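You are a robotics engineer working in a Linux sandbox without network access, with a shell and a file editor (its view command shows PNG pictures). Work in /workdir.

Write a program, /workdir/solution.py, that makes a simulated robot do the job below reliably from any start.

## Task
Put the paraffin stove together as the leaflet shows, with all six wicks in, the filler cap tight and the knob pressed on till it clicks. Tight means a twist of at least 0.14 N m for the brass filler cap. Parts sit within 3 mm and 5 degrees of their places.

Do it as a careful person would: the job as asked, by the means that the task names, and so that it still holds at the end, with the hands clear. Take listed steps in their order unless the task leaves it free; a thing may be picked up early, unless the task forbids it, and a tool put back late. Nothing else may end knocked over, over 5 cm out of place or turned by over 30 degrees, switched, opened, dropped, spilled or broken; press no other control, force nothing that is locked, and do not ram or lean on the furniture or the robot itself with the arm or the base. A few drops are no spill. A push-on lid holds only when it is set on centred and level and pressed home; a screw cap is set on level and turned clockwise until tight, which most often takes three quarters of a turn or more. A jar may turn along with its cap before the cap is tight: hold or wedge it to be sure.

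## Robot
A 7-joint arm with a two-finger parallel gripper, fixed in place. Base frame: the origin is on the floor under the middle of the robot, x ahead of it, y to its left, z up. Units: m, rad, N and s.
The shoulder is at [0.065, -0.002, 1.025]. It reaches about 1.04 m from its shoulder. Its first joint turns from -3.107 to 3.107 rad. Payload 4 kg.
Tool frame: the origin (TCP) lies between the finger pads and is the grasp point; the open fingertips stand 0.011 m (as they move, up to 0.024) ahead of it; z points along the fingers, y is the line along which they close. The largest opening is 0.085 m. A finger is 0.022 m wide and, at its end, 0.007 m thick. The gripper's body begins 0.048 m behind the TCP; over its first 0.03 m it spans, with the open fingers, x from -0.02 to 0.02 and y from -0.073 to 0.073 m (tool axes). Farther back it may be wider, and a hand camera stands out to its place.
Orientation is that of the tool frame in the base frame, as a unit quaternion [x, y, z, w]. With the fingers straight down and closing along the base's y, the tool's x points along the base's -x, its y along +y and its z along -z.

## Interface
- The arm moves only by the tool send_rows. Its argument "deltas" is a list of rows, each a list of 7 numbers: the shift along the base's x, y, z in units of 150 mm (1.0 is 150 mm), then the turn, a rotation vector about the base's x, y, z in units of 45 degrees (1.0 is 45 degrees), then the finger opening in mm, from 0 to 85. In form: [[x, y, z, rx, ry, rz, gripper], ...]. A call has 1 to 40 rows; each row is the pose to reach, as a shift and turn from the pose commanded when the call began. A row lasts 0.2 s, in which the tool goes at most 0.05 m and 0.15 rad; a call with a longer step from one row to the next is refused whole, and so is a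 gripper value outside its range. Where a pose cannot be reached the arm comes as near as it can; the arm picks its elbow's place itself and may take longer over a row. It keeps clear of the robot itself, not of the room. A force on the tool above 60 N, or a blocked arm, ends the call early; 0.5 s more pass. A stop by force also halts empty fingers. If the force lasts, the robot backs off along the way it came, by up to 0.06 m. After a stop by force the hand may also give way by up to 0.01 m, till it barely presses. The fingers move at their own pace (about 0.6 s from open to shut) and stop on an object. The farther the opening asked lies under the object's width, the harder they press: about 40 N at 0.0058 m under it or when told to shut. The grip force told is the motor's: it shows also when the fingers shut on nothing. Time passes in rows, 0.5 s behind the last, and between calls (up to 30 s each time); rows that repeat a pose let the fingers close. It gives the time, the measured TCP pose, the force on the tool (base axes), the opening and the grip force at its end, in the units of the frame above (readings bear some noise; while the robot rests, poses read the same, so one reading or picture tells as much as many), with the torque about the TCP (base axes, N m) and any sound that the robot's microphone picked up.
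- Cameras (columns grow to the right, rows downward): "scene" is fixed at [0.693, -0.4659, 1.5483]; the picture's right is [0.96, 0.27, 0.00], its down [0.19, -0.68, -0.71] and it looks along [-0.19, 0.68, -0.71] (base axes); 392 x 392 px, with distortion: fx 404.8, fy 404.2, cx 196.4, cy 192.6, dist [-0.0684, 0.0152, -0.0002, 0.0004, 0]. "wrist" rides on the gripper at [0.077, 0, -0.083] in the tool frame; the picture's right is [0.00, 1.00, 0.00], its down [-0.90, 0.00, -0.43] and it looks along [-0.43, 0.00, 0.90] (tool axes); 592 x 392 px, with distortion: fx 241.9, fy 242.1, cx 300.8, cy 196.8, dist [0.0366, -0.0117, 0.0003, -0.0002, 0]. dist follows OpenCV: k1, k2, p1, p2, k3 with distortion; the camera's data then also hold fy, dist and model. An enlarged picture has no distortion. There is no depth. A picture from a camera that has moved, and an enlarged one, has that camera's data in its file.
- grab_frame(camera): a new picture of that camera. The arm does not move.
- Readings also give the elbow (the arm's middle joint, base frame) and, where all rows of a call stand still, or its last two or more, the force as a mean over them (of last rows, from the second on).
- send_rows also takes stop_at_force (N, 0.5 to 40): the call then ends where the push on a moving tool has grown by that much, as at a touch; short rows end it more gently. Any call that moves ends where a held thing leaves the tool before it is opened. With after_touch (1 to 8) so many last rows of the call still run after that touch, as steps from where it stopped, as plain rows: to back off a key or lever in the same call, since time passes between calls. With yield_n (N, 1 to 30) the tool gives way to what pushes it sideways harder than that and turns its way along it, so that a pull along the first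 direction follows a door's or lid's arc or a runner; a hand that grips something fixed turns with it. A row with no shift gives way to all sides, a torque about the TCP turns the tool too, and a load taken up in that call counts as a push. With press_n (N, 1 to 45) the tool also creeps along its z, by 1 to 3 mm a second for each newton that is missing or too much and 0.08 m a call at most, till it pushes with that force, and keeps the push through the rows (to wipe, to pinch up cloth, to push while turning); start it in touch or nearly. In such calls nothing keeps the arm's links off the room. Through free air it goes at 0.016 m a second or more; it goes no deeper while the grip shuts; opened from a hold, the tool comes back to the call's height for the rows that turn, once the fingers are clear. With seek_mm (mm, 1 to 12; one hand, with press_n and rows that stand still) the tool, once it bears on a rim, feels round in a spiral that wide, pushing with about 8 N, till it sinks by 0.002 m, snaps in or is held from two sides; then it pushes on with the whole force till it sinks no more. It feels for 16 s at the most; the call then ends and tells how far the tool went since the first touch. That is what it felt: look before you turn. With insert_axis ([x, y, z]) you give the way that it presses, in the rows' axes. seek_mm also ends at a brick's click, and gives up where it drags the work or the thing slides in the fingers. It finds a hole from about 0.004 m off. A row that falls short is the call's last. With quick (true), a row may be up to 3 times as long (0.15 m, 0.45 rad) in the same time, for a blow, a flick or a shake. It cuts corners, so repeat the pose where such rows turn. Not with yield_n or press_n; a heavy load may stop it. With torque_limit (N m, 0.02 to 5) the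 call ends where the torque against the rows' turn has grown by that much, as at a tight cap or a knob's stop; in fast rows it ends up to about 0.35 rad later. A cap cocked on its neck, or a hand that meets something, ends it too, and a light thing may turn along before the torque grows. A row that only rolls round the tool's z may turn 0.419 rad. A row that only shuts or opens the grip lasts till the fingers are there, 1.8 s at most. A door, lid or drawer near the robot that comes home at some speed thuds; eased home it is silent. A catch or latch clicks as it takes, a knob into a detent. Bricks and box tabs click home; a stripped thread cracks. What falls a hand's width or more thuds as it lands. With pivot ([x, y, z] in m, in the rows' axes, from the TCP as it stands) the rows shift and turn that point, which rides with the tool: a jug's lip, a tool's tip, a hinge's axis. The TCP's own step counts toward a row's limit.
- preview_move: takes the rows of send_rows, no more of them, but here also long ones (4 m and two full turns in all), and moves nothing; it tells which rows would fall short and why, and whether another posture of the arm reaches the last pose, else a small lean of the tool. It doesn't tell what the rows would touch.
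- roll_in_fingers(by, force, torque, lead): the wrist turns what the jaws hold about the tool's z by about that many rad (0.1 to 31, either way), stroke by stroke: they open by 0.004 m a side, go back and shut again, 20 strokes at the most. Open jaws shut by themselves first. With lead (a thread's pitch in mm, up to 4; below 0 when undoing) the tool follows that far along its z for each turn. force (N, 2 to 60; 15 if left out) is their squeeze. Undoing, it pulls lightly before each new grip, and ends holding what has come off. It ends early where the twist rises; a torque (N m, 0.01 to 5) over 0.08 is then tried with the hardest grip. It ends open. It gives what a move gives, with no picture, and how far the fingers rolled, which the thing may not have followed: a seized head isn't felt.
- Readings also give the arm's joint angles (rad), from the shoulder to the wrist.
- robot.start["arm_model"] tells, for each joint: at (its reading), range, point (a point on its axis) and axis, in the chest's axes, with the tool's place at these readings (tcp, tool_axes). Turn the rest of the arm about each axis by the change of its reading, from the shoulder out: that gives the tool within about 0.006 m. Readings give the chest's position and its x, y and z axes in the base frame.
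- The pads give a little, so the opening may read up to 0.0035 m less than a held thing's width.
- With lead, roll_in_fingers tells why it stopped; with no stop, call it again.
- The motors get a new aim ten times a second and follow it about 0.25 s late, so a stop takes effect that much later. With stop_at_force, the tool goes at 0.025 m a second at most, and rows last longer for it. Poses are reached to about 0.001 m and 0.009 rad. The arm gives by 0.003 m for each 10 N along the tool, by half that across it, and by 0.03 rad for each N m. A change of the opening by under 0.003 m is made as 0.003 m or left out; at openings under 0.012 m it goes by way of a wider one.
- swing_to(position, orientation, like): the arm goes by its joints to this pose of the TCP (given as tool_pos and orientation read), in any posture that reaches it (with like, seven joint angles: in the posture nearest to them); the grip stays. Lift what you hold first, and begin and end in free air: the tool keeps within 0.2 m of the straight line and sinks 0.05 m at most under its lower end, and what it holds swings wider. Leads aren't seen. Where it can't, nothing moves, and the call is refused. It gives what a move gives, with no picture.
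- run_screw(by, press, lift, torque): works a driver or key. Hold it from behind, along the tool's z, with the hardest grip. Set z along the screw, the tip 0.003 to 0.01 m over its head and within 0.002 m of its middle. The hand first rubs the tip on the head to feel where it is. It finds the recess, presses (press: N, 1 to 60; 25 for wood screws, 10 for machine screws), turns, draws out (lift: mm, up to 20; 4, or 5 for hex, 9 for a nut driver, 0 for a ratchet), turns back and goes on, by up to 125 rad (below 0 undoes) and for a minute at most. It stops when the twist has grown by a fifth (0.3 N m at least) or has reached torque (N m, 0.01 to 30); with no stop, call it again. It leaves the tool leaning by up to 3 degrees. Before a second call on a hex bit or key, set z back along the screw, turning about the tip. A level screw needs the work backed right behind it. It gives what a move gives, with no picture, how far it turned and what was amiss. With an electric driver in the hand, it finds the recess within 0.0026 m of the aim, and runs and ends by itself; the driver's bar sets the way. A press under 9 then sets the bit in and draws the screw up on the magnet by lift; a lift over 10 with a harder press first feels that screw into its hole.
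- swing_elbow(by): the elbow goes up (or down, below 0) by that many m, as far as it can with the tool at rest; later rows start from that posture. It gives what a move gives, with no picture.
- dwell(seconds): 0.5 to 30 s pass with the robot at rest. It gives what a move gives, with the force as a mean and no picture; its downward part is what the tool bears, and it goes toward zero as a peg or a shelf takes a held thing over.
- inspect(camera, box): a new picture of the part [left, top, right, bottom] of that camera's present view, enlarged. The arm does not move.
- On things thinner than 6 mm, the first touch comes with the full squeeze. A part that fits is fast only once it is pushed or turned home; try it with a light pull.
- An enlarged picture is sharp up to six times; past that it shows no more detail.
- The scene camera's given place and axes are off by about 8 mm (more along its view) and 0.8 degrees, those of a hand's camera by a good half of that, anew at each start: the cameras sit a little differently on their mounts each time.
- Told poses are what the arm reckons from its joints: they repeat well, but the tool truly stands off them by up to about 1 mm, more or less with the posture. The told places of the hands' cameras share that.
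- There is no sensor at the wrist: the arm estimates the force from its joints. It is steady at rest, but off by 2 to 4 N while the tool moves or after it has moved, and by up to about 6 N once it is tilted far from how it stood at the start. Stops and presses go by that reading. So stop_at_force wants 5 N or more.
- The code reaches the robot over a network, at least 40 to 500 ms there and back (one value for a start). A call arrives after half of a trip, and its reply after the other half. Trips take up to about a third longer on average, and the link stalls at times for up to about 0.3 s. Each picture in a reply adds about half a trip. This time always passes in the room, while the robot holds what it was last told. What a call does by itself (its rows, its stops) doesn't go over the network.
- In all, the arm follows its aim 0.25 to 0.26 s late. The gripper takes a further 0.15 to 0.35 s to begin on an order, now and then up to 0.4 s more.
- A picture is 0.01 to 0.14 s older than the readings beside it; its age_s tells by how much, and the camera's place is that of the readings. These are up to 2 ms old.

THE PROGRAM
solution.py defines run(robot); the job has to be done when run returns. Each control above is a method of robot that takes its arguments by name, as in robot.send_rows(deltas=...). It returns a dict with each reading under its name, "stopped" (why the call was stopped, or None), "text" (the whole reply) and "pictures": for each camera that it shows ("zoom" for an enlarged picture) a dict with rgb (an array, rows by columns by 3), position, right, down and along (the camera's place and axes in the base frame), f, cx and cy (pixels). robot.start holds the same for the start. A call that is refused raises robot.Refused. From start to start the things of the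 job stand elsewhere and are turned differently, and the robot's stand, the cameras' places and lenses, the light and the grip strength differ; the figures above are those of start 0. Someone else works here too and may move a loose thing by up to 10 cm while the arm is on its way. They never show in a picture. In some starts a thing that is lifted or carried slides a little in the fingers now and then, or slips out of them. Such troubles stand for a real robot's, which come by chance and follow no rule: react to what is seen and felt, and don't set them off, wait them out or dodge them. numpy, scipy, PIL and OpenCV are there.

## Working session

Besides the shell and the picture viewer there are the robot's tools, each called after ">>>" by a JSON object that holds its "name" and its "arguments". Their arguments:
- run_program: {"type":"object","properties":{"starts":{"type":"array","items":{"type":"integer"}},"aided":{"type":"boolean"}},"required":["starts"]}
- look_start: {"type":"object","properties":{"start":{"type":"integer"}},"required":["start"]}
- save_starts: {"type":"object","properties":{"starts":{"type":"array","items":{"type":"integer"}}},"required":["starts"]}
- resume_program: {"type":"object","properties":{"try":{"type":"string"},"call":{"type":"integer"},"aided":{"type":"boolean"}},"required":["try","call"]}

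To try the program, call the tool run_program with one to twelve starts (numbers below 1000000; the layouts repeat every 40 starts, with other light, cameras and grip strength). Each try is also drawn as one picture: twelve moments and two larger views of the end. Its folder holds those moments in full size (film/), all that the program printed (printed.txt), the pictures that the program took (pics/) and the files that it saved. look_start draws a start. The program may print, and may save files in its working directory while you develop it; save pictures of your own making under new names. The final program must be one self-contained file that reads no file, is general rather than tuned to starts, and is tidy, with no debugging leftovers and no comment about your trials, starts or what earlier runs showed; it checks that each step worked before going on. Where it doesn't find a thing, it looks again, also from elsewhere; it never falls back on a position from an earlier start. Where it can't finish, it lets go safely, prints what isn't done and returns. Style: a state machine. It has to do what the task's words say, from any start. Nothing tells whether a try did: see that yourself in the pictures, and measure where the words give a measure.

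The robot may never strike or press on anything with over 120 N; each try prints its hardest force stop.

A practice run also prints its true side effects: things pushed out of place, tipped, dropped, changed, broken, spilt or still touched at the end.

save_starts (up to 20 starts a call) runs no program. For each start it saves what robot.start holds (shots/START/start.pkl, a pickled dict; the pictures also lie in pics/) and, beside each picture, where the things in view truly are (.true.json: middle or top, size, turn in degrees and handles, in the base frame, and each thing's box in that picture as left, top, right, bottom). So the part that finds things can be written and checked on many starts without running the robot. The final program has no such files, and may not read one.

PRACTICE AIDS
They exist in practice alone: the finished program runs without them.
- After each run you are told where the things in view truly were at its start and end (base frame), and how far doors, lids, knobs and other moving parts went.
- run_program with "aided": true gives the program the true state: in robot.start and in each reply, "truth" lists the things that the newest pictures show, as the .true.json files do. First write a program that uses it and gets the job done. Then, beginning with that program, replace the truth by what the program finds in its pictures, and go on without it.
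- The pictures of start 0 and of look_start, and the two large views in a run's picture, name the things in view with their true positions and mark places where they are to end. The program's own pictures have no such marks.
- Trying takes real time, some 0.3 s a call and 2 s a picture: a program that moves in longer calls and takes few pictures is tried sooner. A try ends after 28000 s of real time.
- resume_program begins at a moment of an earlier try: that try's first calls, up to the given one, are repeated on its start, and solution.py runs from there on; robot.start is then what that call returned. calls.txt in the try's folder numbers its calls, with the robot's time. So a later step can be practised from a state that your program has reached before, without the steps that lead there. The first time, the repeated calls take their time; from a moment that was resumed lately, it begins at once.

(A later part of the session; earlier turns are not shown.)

```bash
cd /workdir && awk '/choose_part outer/,0' runs/030_start166/printed.txt | head -80 | cut -c1-220
```

```text
>> choose_part outer sleeve t=552 cpu=165 call=272
>> approach outer sleeve t=552 cpu=165 call=272
      grip cost 1.44 (10, 1, 0, 0) rel 1 pitch 10 roll 0 crowd 0.0 open 14 (212.4 649.2 0.0) tilt 0.0 dir 0 yaw 0.0
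      measure_loose v [119] score 0.36 (211.3 655.1 0.0) tilt 0.0 dir 0 yaw 0.0 | T-e [ 202.2 -474.1    0.2] tilt 0 yaw -46.0
      measure_loose v [120] score 0.30 (211.0 655.4 0.0) tilt 0.0 dir 0 yaw 0.0 | T-e [ 202.5 -474.4    0.2] tilt 0 yaw -46.0
>> take_hold outer sleeve t=561 cpu=168 call=276
take_hold: the fingers did not close on the outer sleeve
>> recover outer sleeve t=566 cpu=168 call=279
>> search outer sleeve t=572 cpu=168 call=282
      measure_stove v [121] scores 0.56 (439.5 356.7 0.0) tilt 0.0 dir 0 yaw -45.7 | T-e [1.7 0.  0.2] tilt 0 yaw -46.0
      locate v [122, 123, 124] candidates 8 cpu 204
      confirm v [125, 126, 127] LOCATE outer sleeve score 0.36 size 293 (229.1 616.6 84.8) tilt 96.3 dir -145 yaw -62.8 | T-e [ 212.3 -415.7  -45.4] tilt 0 yaw -46.0
      confirm v [128, 129, 130] LOCATE outer sleeve score 0.32 size 289 (237.1 618.3 69.3) tilt 101.3 dir 36 yaw -68.4 | T-e [ 148.4 -458.   -27.7] tilt 0 yaw -46.0
      confirm v [131, 132, 133] LOCATE outer sleeve score 0.31 size 301 (203.4 671.6 70.2) tilt 100.4 dir 37 yaw -63.4 | T-e [ 182.1 -511.4  -29.1] tilt 0 yaw -46.0
      locate v [134, 135, 136] candidates 5 cpu 248
      confirm v [137, 138, 139] LOCATE outer sleeve score 0.25 size 277 (186.2 637.4 63.9) tilt 86.3 dir 123 yaw 30.2 | T-e [ 246.2 -485.4  -30.7] tilt 0 yaw -46.0
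      confirm v [140, 141, 142] LOCATE outer sleeve score 0.24 size 391 (205.7 638.6 17.7) tilt 23.2 dir -67 yaw 1.3 | T-e [ 202.3 -444.9  -14.8] tilt 0 yaw -46.0
      confirm v [143, 144, 145] LOCATE outer sleeve score 0.21 size 362 (180.4 631.1 38.2) tilt 37.7 dir -8 yaw 5.7 | T-e [ 211.8 -447.3  -31. ] tilt 0 yaw -46.0
      locate v [146, 147, 148] candidates 4 cpu 282
      confirm v [149, 150, 151] LOCATE outer sleeve score 0.20 size 318 (132.6 707.4 92.5) tilt 72.9 dir -55 yaw 22.4 | T-e [ 261.5 -498.9  -67.9] tilt 0 yaw -46.0
      confirm v [152, 153, 154] LOCATE outer sleeve score 0.24 size 258 (169.4 657.7 72.7) tilt 108.1 dir -41 yaw 66.3 | T-e [ 218.5 -454.7  -27. ] tilt 0 yaw -46.0
      confirm v [155, 156, 157] LOCATE outer sleeve score 0.30 size 391 (207.6 643.3 12.5) tilt 18.5 dir -31 yaw -0.9 | T-e [ 196.4 -456.6  -10.6] tilt 0 yaw -46.0
      locate v [158, 159, 160] candidates 5 cpu 315
      confirm v [161, 162, 163] LOCATE outer sleeve score 0.29 size 258 (125.8 689.8 47.2) tilt 78.4 dir -55 yaw 23.8 | T-e [ 268.  -480.5  -19.4] tilt 0 yaw -46.0
      confirm v [164, 165, 166] LOCATE outer sleeve score 0.20 size 277 (238.7 576.2 38.2) tilt 72.1 dir 129 yaw 25.8 | T-e [ 195.4 -421.   -13.5] tilt 0 yaw -46.0
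      confirm v [167, 168, 169] LOCATE outer sleeve score 0.28 size 278 (140.6 616.9 59.1) tilt 82.5 dir 31 yaw -41.3 | T-e [ 242.8 -454.   -29. ] tilt 0 yaw -46.0
      locate v [170, 171, 172] candidates 7 cpu 352
      confirm v [173, 174, 175] LOCATE outer sleeve score 0.39 size 241 (426.8 575.2 39.9) tilt 75.8 dir 48 yaw -29.7 | T-e [ -36.2 -419.5  -13.6] tilt 0 yaw -46.0
      confirm v [176, 177, 178] LOCATE outer sleeve score 0.00 size 0 None 
      confirm v [179, 180, 181] LOCATE outer sleeve score 0.33 size 330 (444.7 560.4 44.4) tilt 90.0 dir 47 yaw -42.7 | T-e [ -55.2 -405.3   -9.6] tilt 0 yaw -46.0
      locate v [182, 183, 184] candidates 7 cpu 387
      confirm v [185, 186, 187] LOCATE outer sleeve score 0.18 size 407 (289.7 508.4 102.7) tilt 17.3 dir -154 yaw -0.1 | T-e [ 133.1 -322.7 -100.8] tilt 0 yaw -46.0
      confirm v [188, 189, 190] LOCATE outer sleeve score 0.29 size 293 (226.7 565.1 45.7) tilt 80.4 dir -139 yaw -39.1 | T-e [ 212.6 -361.6  -16. ] tilt 0 yaw -46.0
      confirm v [191, 192, 193] LOCATE outer sleeve score 0.09 size 330 (283.5 360.3 44.7) tilt 60.1 dir -136 yaw -17.4 | T-e [ 151.6 -158.3  -26.6] tilt 0 yaw -46.0
      locate v [194, 195, 196] candidates 6 cpu 420
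      confirm v [197, 198, 199] LOCATE outer sleeve score 0.27 size 298 (459.4 370.9 135.8) tilt 64.5 dir 47 yaw -24.3 | T-e [ -67.4 -213.3 -116. ] tilt 0 yaw -46.0
      confirm v [200, 201, 202] LOCATE outer sleeve score 0.25 size 243 (577.8 334.5 38.7) tilt 72.0 dir 43 yaw -29.8 | T-e [-189.1 -176.2  -14.7] tilt 0 yaw -46.0
      confirm v [203, 204, 205] LOCATE outer sleeve score 0.09 size 204 (619.2 374.8 92.1) tilt 90.0 dir -168 yaw -78.2 | T-e [-172.  -186.7  -56.5] tilt 0 yaw -46.0
      locate v [206, 207, 208] candidates 4 cpu 450
      confirm v [209, 210, 211] LOCATE outer sleeve score 0.21 size 310 (451.0 202.9 62.8) tilt 69.5 dir -172 yaw 14.3 | T-e [ -5.3 -17.5 -39.4] tilt 0 yaw -46.0
      confirm v [212, 213, 214] LOCATE outer sleeve score 0.18 size 273 (441.1 281.3 119.7) tilt 90.0 dir -144 yaw -53.9 | T-e [  0.4 -79.9 -84.2] tilt 0 yaw -46.0
      confirm v [215, 216, 217] LOCATE outer sleeve score 0.20 size 384 (442.0 355.7 97.0) tilt 7.0 dir 36 yaw -45.7 | T-e [ -32.1 -177.5  -96.6] tilt 0 yaw -46.0
      locate v [218, 219, 220] candidates 7 cpu 488
      confirm v [221, 222, 223] LOCATE outer sleeve score 0.24 size 327 (721.4 343.1 44.4) tilt 90.0 dir -36 yaw 54.1 | T-e [-336.6 -141.3   -9.6] tilt 0 yaw -46.0
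      confirm v [224, 225, 226] LOCATE outer sleeve score 0.32 size 305 (639.3 162.7 34.7) tilt 74.3 dir 173 yaw -4.0 | T-e [-192.8   13.9   -8.5] tilt 0 yaw -46.0
      confirm v [227, 228, 229] LOCATE outer sleeve score 0.24 size 330 (646.8 167.8 32.4) tilt 64.0 dir 127 yaw 17.2 | T-e [-214.3  -11.7  -12.3] tilt 0 yaw -46.0
      locate v [230, 231, 232] candidates 5 cpu 524
      confirm v [233, 234, 235] LOCATE outer sleeve score 0.30 size 303 (646.7 157.2 45.0) tilt 80.1 dir -169 yaw -40.6 | T-e [-199.7   30.2  -15.4] tilt 0 yaw -46.0
      confirm v [236, 237, 238] LOCATE outer sleeve score 0.25 size 338 (404.1 228.0 23.8) tilt 56.5 dir -83 yaw 6.6 | T-e [  6.  -17.9  -7.9] tilt 0 yaw -46.0
      confirm v [239, 240, 241] LOCATE outer sleeve score 0.23 size 391 (623.8 119.4 23.6) tilt 12.8 dir 77 yaw -0.2 | T-e [-212.1   54.1  -22.6] tilt 0 yaw -46.0
      locate v [242, 243, 244] candidates 9 cpu 557
      confirm v [245, 246, 247] LOCATE outer sleeve score 0.19 size 218 (745.7 74.3 44.4) tilt 90.0 dir -45 yaw 45.2 | T-e [-357.3  131.6   -9.6] tilt 0 yaw -46.0
      confirm v [248, 249, 250] LOCATE outer sleeve score 0.27 size 247 (832.3 51.1 29.3) tilt 64.8 dir -44 yaw 21.9 | T-e [-441.6  152.2   -9.4] tilt 0 yaw -46.0
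      confirm v [251, 252, 253] LOCATE outer sleeve score 0.17 size 291 (698.6 164.9 66.0) tilt 83.3 dir 9 yaw -33.9 | T-e [-319.9   10.8  -35.4] tilt 0 yaw -46.0
      locate v [254, 255, 256] candidates 6 cpu 595
      confirm v [257, 258, 259] LOCATE outer sleeve score 0.17 size 227 (743.5 67.5 44.4) tilt 90.0 dir -42 yaw 47.6 | T-e [-356.1  137.4   -9.6] tilt 0 yaw -46.0
      confirm v [260, 261, 262] LOCATE outer sleeve score 0.25 size 323 (668.5 135.7 40.0) tilt 68.1 dir -111 yaw -15.4 | T-e [-243.3   75.4  -17.8] tilt 0 yaw -46.0
      confirm v [263, 264, 265] LOCATE outer sleeve score 0.23 size 278 (798.1 -59.3 44.4) tilt 90.0 dir 134 yaw 43.7 | T-e [-360.7  215.3   -8.9] tilt 0 yaw -46.0
search: the outer sleeve is not to be seen
>> give_up outer sleeve t=1803 cpu=598 call=657
Not done: outer sleeve, chimney, leg, leg, leg, top ring, pan support
                                                                                                                                                                                                                            
```

```bash
cd /workdir && python show.py 030_start89 115- 120- 121- 122- && cp tmp/show.png tmp/a.png && python show.py 030_start166 119- 209- 236- 237- && cp tmp/show.png tmp/b.png; cat src/d_view.py
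```

```text
# ---------------------------------------------------------------- pictures

def fingertip(width):
    """How far the fingertips stand ahead of the TCP at this opening."""
    return np.sqrt(0.0575 ** 2 - (width / 2 - 0.0057) ** 2) - 0.033


def finger_boxes(width):
    """Boxes in the tool frame round what the wrist camera sees of the hand."""
    tip, half = fingertip(width), width / 2
    links = [[[-0.014, max(half - 0.008, 0.003), -0.1], [0.014, half + out * MM, tip - back * MM]]
             for out, back in ((16, 38), (33, 44), (40, 51), (47, 59), (56, 66))]
    one_side = np.array([
        [[-0.012, half - 0.0005, tip - 0.040], [0.012, half + 0.008, tip + 0.001]],
        [[-0.008, half, tip - 0.040], [0.008, half + 0.015, tip - 0.004]],
        [[-0.030, 0.0, -0.1], [0.030, 0.04, -0.066]], *links])
    return np.vstack([one_side, one_side * [1, -1, 1]])


def between_pads(points, width):
    """Which of these points in the tool frame lie between the finger pads."""
    return (abs(points - UP * (fingertip(width) - 0.019)) < (0.011, width / 2 + 0.002, 0.018)).all(-1)


# Points on edges in a shape's frame and in the camera's, with their normals in the picture, their cues, and how much
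# of their length shows.
Edges = namedtuple("Edges", "points local normals cues weights")


class Mount:
    """Where a camera truly sits, seen from where the robot tells that it sits."""

    def __init__(self):
        self.offset = np.eye(4)
        self.anchor = None      # edges of the hand in a picture: their points in the tool's frame, planes and weights


class View:
    """A picture, with its camera and the hand that shows in it."""

    def __init__(self, picture, mount, tool=None, width=None):
        self.rgb = picture["rgb"]
        self.focal, self.centre = picture["f"], np.array([picture["cx"], picture["cy"]])
        self.size = np.array(self.rgb.shape[1::-1])
        self.told = frame(picture["position"])
        u, _, vt = np.linalg.svd(np.transpose([picture["right"], picture["down"], picture["along"]]))
        self.told[:3, :3] = u @ vt
        self.mount, self.tool, self.width = mount, tool, width
        self._layers = {}

    @property
    def camera(self):
        return self.told @ self.mount.offset

    @cached_property
    def smooth(self):
        return cv2.GaussianBlur(self.rgb.astype(np.float32), (0, 0), 1.1)

    @cached_property
    def _edges(self):
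        """The picture's edge pixels, and the direction across each in units of a bin."""
        tone = np.sqrt(self.smooth + 10) * 250
        dx, dy = cv2.Sobel(tone, -1, 1, 0), cv2.Sobel(tone, -1, 0, 1)
        xx, xy, yy = (dx * dx).sum(2), (dx * dy).sum(2), (dy * dy).sum(2)
        strength = np.sqrt(xx + yy)
        across = np.arctan2(2 * xy, xx - yy) / 2
        floor = np.clip(np.percentile(strength, 25), 30, 150)
        slope = [np.clip(strength * part(across), -32000, 32000).astype(np.int16) for part in (np.cos, np.sin)]
        return cv2.Canny(*slope, 2.5 * floor, 5 * floor, L2gradient=True) > 0, across * EDGE_BINS / np.pi

    def region_of(self, seeds):
        """The smooth patches of the picture in which these points lie."""
        tone = np.log(cv2.GaussianBlur(self.smooth, (0, 0), 0.8) + 25)
        slope = norm(np.dstack([cv2.Sobel(tone, -1, 1, 0), cv2.Sobel(tone, -1, 0, 1)])) / 8
        smooth = cv2.erode((slope < 0.035).astype(np.uint8), np.ones((3, 3)))
        labels = cv2.connectedComponents(smooth, connectivity=4)[1]
        pixels = self.project(seeds)
        columns, rows = pixels[self.holds(pixels)].astype(int).T
        votes = np.bincount(labels[rows, columns], minlength=labels.max() + 1)
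        votes[0] = 0
        return cv2.dilate((votes >= 4)[labels].astype(np.uint8), np.ones((5, 5))) > 0

    def layer(self, index):
        """Each pixel's distance from the nearest edge of one direction, or from the nearest pixel of one colour."""
        if index not in self._layers:
            if index < EDGE_BINS:
                edges, across = self._edges
                marked = edges & (abs(wrap(across - index, EDGE_BINS)) < 0.85)
            else:
                marked = list(COLOURS.values())[index - EDGE_BINS](*cv2.split(self.smooth))
            self._layers[index] = np.minimum(cv2.distanceTransform((~marked).astype(np.uint8), cv2.DIST_L2, 3), 999)
        return self._layers[index]

    def pixels(self, local):
        """Where points given in the camera's frame fall in the picture."""
        return local[..., :2] / np.maximum(local[..., 2:], 1e-3) * self.focal + self.centre

    def project(self, points):
        return self.pixels(apply(inverse(self.camera), points))

    def holds(self, pixels, margin=2):
        return ((pixels >= margin) & (pixels < self.size - 1 - margin)).all(-1)

    def looks(self, colour, points):
        """Which of these points show in that colour."""
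        pixels = self.project(points)
        columns, rows = np.clip(pixels, 0, self.size - 1).astype(int).T
        return self.holds(pixels) & COLOURS[colour](*self.smooth[rows, columns].T)

    def tones(self, points):
        """How bright the picture is at these points."""
        columns, rows = np.clip(self.project(points), 0, self.size - 1).astype(int).T
        return self.smooth[rows, columns].sum(1)

    def shown(self, points):
        """Those of these points that are in view."""
        return points[self.holds(self.project(points)) & self.unhidden(points, NO_RODS)]

    def on_plane(self, pixels, z):
        """The points at height z that these pixels show."""
        rays = np.c_[(pixels - self.centre) / self.focal, np.ones(len(pixels))] @ self.camera[:3, :3].T
        return origin(self.camera) + rays * (z - self.camera[2, 3]) / np.minimum(rays[:, 2:], -1e-3)

    def unhidden(self, points, rods):
        """Which points neither the hand nor one of these solids hides."""
        eye = origin(self.camera)
        hidden = behind_rods(points, eye, rods)
        if self.tool is not None:
            to_tool = inverse(self.tool)
            hidden |= behind_boxes(apply(to_tool, points), apply(to_tool, eye), finger_boxes(self.width))
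        return ~hidden

    def edges_of(self, shape, pose, blockers):
        """The edges of a shape that are not hidden."""
        eye = apply(inverse(pose), origin(self.camera))
        edges = shape.edges_from(eye)
        edges = edges[~behind_rods(edges[:, 0:3] + shape.dark * (edges[:, 0:3] - eye), eye, shape.rods)]
        edges = edges[self.unhidden(apply(pose, edges[:, 0:3]), blockers)]
        to_camera = inverse(self.camera) @ pose
        local = apply(to_camera, edges[:, 0:3])
        sight_plane = np.cross(unit(local), edges[:, 3:6] @ to_camera[:3, :3].T)
        sight_plane *= np.sign((sight_plane * (edges[:, 6:9] @ to_camera[:3, :3].T)).sum(1) + 1e-12)[:, None]
        return Edges(edges[:, 0:3], local, unit(sight_plane[:, :2]), edges[:, 9:12], norm(sight_plane))

    def paints_of(self, shape, pose, blockers):
        """The colour marks of a shape that are neither hidden nor in the fingers' shade: their points and layers."""
        paints = np.vstack([shape.paints, shape.halos_from(apply(inverse(pose), origin(self.camera)))])
        seen = self.unhidden(apply(pose, paints[:, :3]), np.vstack([place_rods(pose, shape.rods), blockers]))
        if self.tool is not None:
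            seen &= ~between_pads(apply(inverse(self.tool) @ pose, paints[:, :3]), min(self.width, 0.012))
        return paints[seen, :3], paints[seen, 3].astype(int)

    def agreement(self, points, layers, weights, poses, tolerance):
        """For each pose of these marks: the weight of those that agree with the picture, and of those in it."""
        hits, counts = np.zeros(len(poses)), np.zeros(len(poses))
        to_camera = np.tensordot(inverse(self.camera)[:3], poses.T, (1, 1)).astype(np.float32)
        points, weights = np.c_[points, np.ones(len(points))].astype(np.float32), weights.astype(np.float32)
        for index in np.unique(layers):
            (x, y, z), weight = points[layers == index] @ to_camera, weights[layers == index]
            scale = np.float32(self.focal) / np.maximum(z, 1e-3)
            u, v = x * scale + np.float32(self.centre[0]), y * scale + np.float32(self.centre[1])
            distance = cv2.remap(self.layer(index), u, v, cv2.INTER_NEAREST, borderValue=-1)
            limit = np.float32(tolerance) * scale * (1 if index < EDGE_BINS else 0.5) + 1.2
            inside = distance >= 0
            hits += weight @ (np.maximum(1 - (distance / limit) ** 2, 0) * inside)
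            counts += weight @ inside
        return np.array([hits, counts])

    def find_edges(self, pixels, normals, cues, reach):
        """Looks along each normal, up to reach pixels either way, for an edge: its offset, and a weight."""
        steps = np.arange(-np.ceil(reach) - 1, np.ceil(reach) + 1.1, 0.5)
        line = (pixels[:, None] + steps[:, None] * normals[:, None]).astype(np.float32)
        colours = cv2.remap(self.smooth, line[..., 0], line[..., 1], cv2.INTER_LINEAR)
        fall = (colours[:, :-4] - colours[:, 4:]) / 2
        strength = np.where(cues.any(1)[:, None], (fall * cues[:, None]).sum(2), norm(fall) * 0.8)
        before, here, after = strength[:, :-2], strength[:, 1:-1], strength[:, 2:]
        steps = steps[3:-3]
        peaks = (here >= before) & (here > after) & (here > 1.2)
        merit = np.sqrt(np.maximum(here, 0)) * peaks * np.exp(-0.7 * (steps / reach) ** 2)
        best = np.arange(len(pixels)), merit.argmax(1)
        bend = np.minimum(before[best] - 2 * here[best] + after[best], -1e-6)
        offsets = steps[best[1]] + 0.25 * (before[best] - after[best]) / bend * peaks[best]
        inside = self.holds(line[:, 0]) & self.holds(line[:, -1])
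        return offsets, peaks[best] * inside * np.minimum(here[best] / 5, 1)


# ---------------------------------------------------------------- finding shapes in pictures

NO_RODS = np.zeros((0, 9))
NO_SHIFT = np.zeros((1, 3))
CELL = 0.09
PLAY_UNITS = np.repeat([MM, DEG], 3)
SCATTER = np.vstack([np.zeros(6), np.random.default_rng(0).uniform(-1, 1, (6000, 6))])


class Match(namedtuple("Match", "score size pose")):
    """A pose of a shape, the share of its edges and colours that the pictures confirm, and how much of it shows."""

    @property
    def merit(self):
        return (self.score - 0.1) * self.size

    def beats(self, other):
        """Whether it explains the pictures clearly better than a match that is likelier in itself."""
        return self.merit > 1.2 * other.merit + 5 and self.score > other.score + 0.15


NO_MATCH = Match(0, 0, None)


def best_of(matches):
    return max(matches, key=lambda found: found.merit, default=NO_MATCH)


def clearest(matches):
    return max(matches, key=lambda found: found.score, default=NO_MATCH)


def match_among(views, shape, pose, trials, tolerance, blockers):
    """The best of these trial poses, which all lie near a pose."""
    edge, paint = np.zeros((2, len(trials))), np.zeros((2, len(trials)))
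    middles = trials[:, :3, :3] @ shape.middle + trials[:, :3, 3]
    box = np.array(list(product(*zip(middles.min(0) - shape.extent, middles.max(0) + shape.extent))))
    for view in views:
        corners = view.project(box)
        if (corners.max(0) < 0).any() or (corners.min(0) > view.size).any():
            continue
        edges = view.edges_of(shape, pose, blockers)
        bins = np.round(np.arctan2(*edges.normals.T[::-1]) * EDGE_BINS / np.pi).astype(int) % EDGE_BINS
        edge += view.agreement(edges.points, bins, edges.weights, trials, tolerance)
        points, layers = view.paints_of(shape, pose, blockers)
        paint += view.agreement(points, layers, np.ones(len(layers)), trials, tolerance)
    few = 0.06 * (len(shape.edges) + 2 * len(shape.sides))
    scores = edge[0] / (edge[1] + few) * (paint[0] + 1) / (paint[1] + 1.5)
    best = scores.argmax()
    return Match(scores[best], edge[1, best], trials[best])


def match(views, shape, pose, shifts=NO_SHIFT, tolerance=0.7 * MM, blockers=NO_RODS):
    """Tries a shape at each shift from a pose and gives the best."""
    trials = np.tile(pose, (len(shifts), 1, 1))
    trials[:, :3, 3] += shifts
    return match_among(views, shape, pose, trials, tolerance, blockers)


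def best_match(views, shape, poses, shifts=NO_SHIFT, tolerance=0.7 * MM, blockers=NO_RODS):
    return best_of(match(views, shape, pose, shifts, tolerance, blockers) for pose in poses)


def hunt(views, shape, pose, spans, pivot, blockers=NO_RODS):
    """Closes in on a pose that is off by up to three shifts (mm) and three turns (degrees) in the frame pivot."""
    spans, on_pivot = spans * PLAY_UNITS, inverse(pivot) @ pose
    levers = np.r_[1, 1, 1, norm(np.cross(np.eye(3)[:, None], apply(on_pivot, shape.skin))).max(1)]
    sizes = MM * 1.15 ** np.arange(30)
    while True:
        counts = np.maximum(2 * spans * levers / sizes[:, None], 1).prod(1)
        size = sizes[np.argmax(counts < len(SCATTER) / 2)]
        offsets = SCATTER[:int(4 * counts[0]) + 20] * spans
        trials = frames(offsets[:, :3], offsets[:, 3:])
        found = match_among(views, shape, pivot @ on_pivot, pivot @ trials @ on_pivot, max(0.8 * size, MM), blockers)
        if size == sizes[0]:
            return found
        on_pivot = inverse(pivot) @ found.pose
        spans = np.minimum(spans, np.maximum(spans / 2, size / levers)) * 0.9


def sight(view, shape, pose, reach, blockers):
    """Pairs a shape's edge points with edges in a picture, each given as a plane through the camera."""
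    edges = view.edges_of(shape, pose, blockers)
    points, local, normals, cues, weights = (part[view.holds(view.pixels(edges.local))] for part in edges)
    if not len(points):
        return view, points, local, weights
    pixels, pixel_size = view.pixels(local), np.median(local[:, 2]) / view.focal
    offsets, strengths = view.find_edges(pixels, normals, cues, max(reach / pixel_size, 1.5))
    rays = (pixels + offsets[:, None] * normals - view.centre) / view.focal
    planes = unit(np.c_[normals, -(normals * rays).sum(1)])
    return view, points, planes, weights * strengths / (0.4 * MM + pixel_size) ** 2


def fit(views, shape, pose, play, pivot=None, blockers=NO_RODS, reaches=(1.5, 1, 0.6, 0.5), apparent=None):
    """Moves a shape till its edges lie on those in the pictures.

    play tells how far the pose may be off: three shifts (mm) and three turns (degrees) in the frame pivot.
    reaches tell how far (mm) edges are looked for in each round. Given the pose at which the shape appears in each
    single view, the camera's mount is fitted too.
    """
    pivot = pose if pivot is None else pivot
    mount = views[0].mount
    play = np.r_[play, (4, 4, 8, 0.6, 0.6, 0.6) if apparent else np.zeros(6)] * np.tile(PLAY_UNITS, 2)
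    change = np.r_[np.zeros(6), origin(mount.offset), rotvec_of(mount.offset)]
    fitted = pose
    for number, reach in enumerate(np.multiply(reaches, MM)):
        apart = apparent and number == 0
        sights = [sight(view, shape, apparent[k] if apart else fitted, reach, blockers) for k, view in enumerate(views)]
        for softness in (30, 10, 3, 1, 1, 1) if apart else (1, 1, 1, 1):
            matrix, vector = np.eye(12), -change / np.maximum(play, 1e-9) * (play > 0)
            for view, points, planes, weights in sights:
                to_camera = inverse(view.camera)
                local = apply(to_camera @ fitted, points)
                errors = (local * planes).sum(1)
                pivot_planes = planes @ (to_camera @ pivot)[:3, :3]
                levers = apply(inverse(pivot) @ fitted, points) - change[:3]
                slopes = play * np.c_[pivot_planes, np.cross(levers, pivot_planes), -planes, -np.cross(local, planes)]
                weighted = slopes.T * (weights / (1 + (3 * errors / reach / softness) ** 2))
                matrix, vector = matrix + weighted @ slopes, vector - weighted @ errors
                if apparent and mount.anchor:
                    points, planes, weights = mount.anchor
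                    local = apply(to_camera @ view.tool, points)
                    slopes = play * np.c_[np.zeros((len(points), 6)), -planes, -np.cross(local, planes)]
                    weighted = slopes.T * weights
                    matrix, vector = matrix + weighted @ slopes, vector - weighted @ (local * planes).sum(1)
            change += play * np.linalg.solve(matrix, vector)
            fitted = pivot @ frame(change[0:3], change[3:6]) @ inverse(pivot) @ pose
            if apparent:
                mount.offset = frame(change[6:9], change[9:12])
    return match(views, shape, fitted, blockers=blockers)


def scan(views, shape, stances, cells, step, count, ground=None, blockers=NO_RODS):
    """Tries a shape in each stance all over these cells, resting on the ground. Gives the best matches that differ."""
    found, best, square = [], [], grid(CELL / 2, step)
    for stance in stances:
        underside = shape.underside(stance, 1.6 * step) if ground else None
        for cell in cells:
            pose = moved(stance, cell)
            shifts = ground.rests(underside + cell, pose, shape, square, step) if ground else square
            if len(shifts):
                usual = shifts.mean(0)
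                found.append(match(views, shape, moved(pose, usual), shifts - usual, step * 0.7, blockers))
    for candidate in sorted(found, key=lambda other: -other.merit):
        if len(best) < count and all(shape.apart(candidate.pose, other.pose) > 5 * step for other in best):
            best.append(candidate)
    return best


def settle(views, shape, pose, reach, turn=0.0, blockers=NO_RODS):
    """Fits a thing that rests as in this pose, but may stand up to reach away and be turned up to turn."""
    step = max(reach / 12, 0.8 * MM)
    poses = [turned(pose, UP * angle, apply(pose, shape.middle)) for angle in np.arange(-turn, turn + 1e-6, 2 * DEG)]
    rough = best_match(views, shape, poses, grid(reach, step), max(step, 1.2 * MM), blockers).pose
    play = (3, 3, 0.3, 0, 0, 2 if turn else 0)
    stayed, shifted = (fit(views, shape, start, play, frame(apply(start, shape.middle)), blockers)
                       for start in (pose, rough))
    return stayed if stayed.score > shifted.score - 0.02 else shifted


def polish(views, shape, pose, step, spins, blockers):
    """Fits a thing in all its freedoms, from a pose that is off by a step or two and by any of these spins."""
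    cube = np.array(list(product((-1, -0.5, 0, 0.5, 1), repeat=3)))
    pose = best_match(views, shape, [pose @ spin(angle) for angle in spins], cube * step, step * 0.7, blockers).pose
    for size in (step, 0.6 * step, 0.35 * step):
        turns = grid(1, 1) * size / shape.extent * 1.3
        poses = [pose @ turned(np.eye(4), turn, shape.middle) for turn in turns]
        pose = best_match(views, shape, poses, cube * size * 1.5, max(size * 0.7, MM), blockers).pose
    play = (2, 2, 2, 4, 4, 3 if len(spins) > 1 else 0)
    return fit(views, shape, pose, play, pose @ frame(shape.middle), blockers)
```

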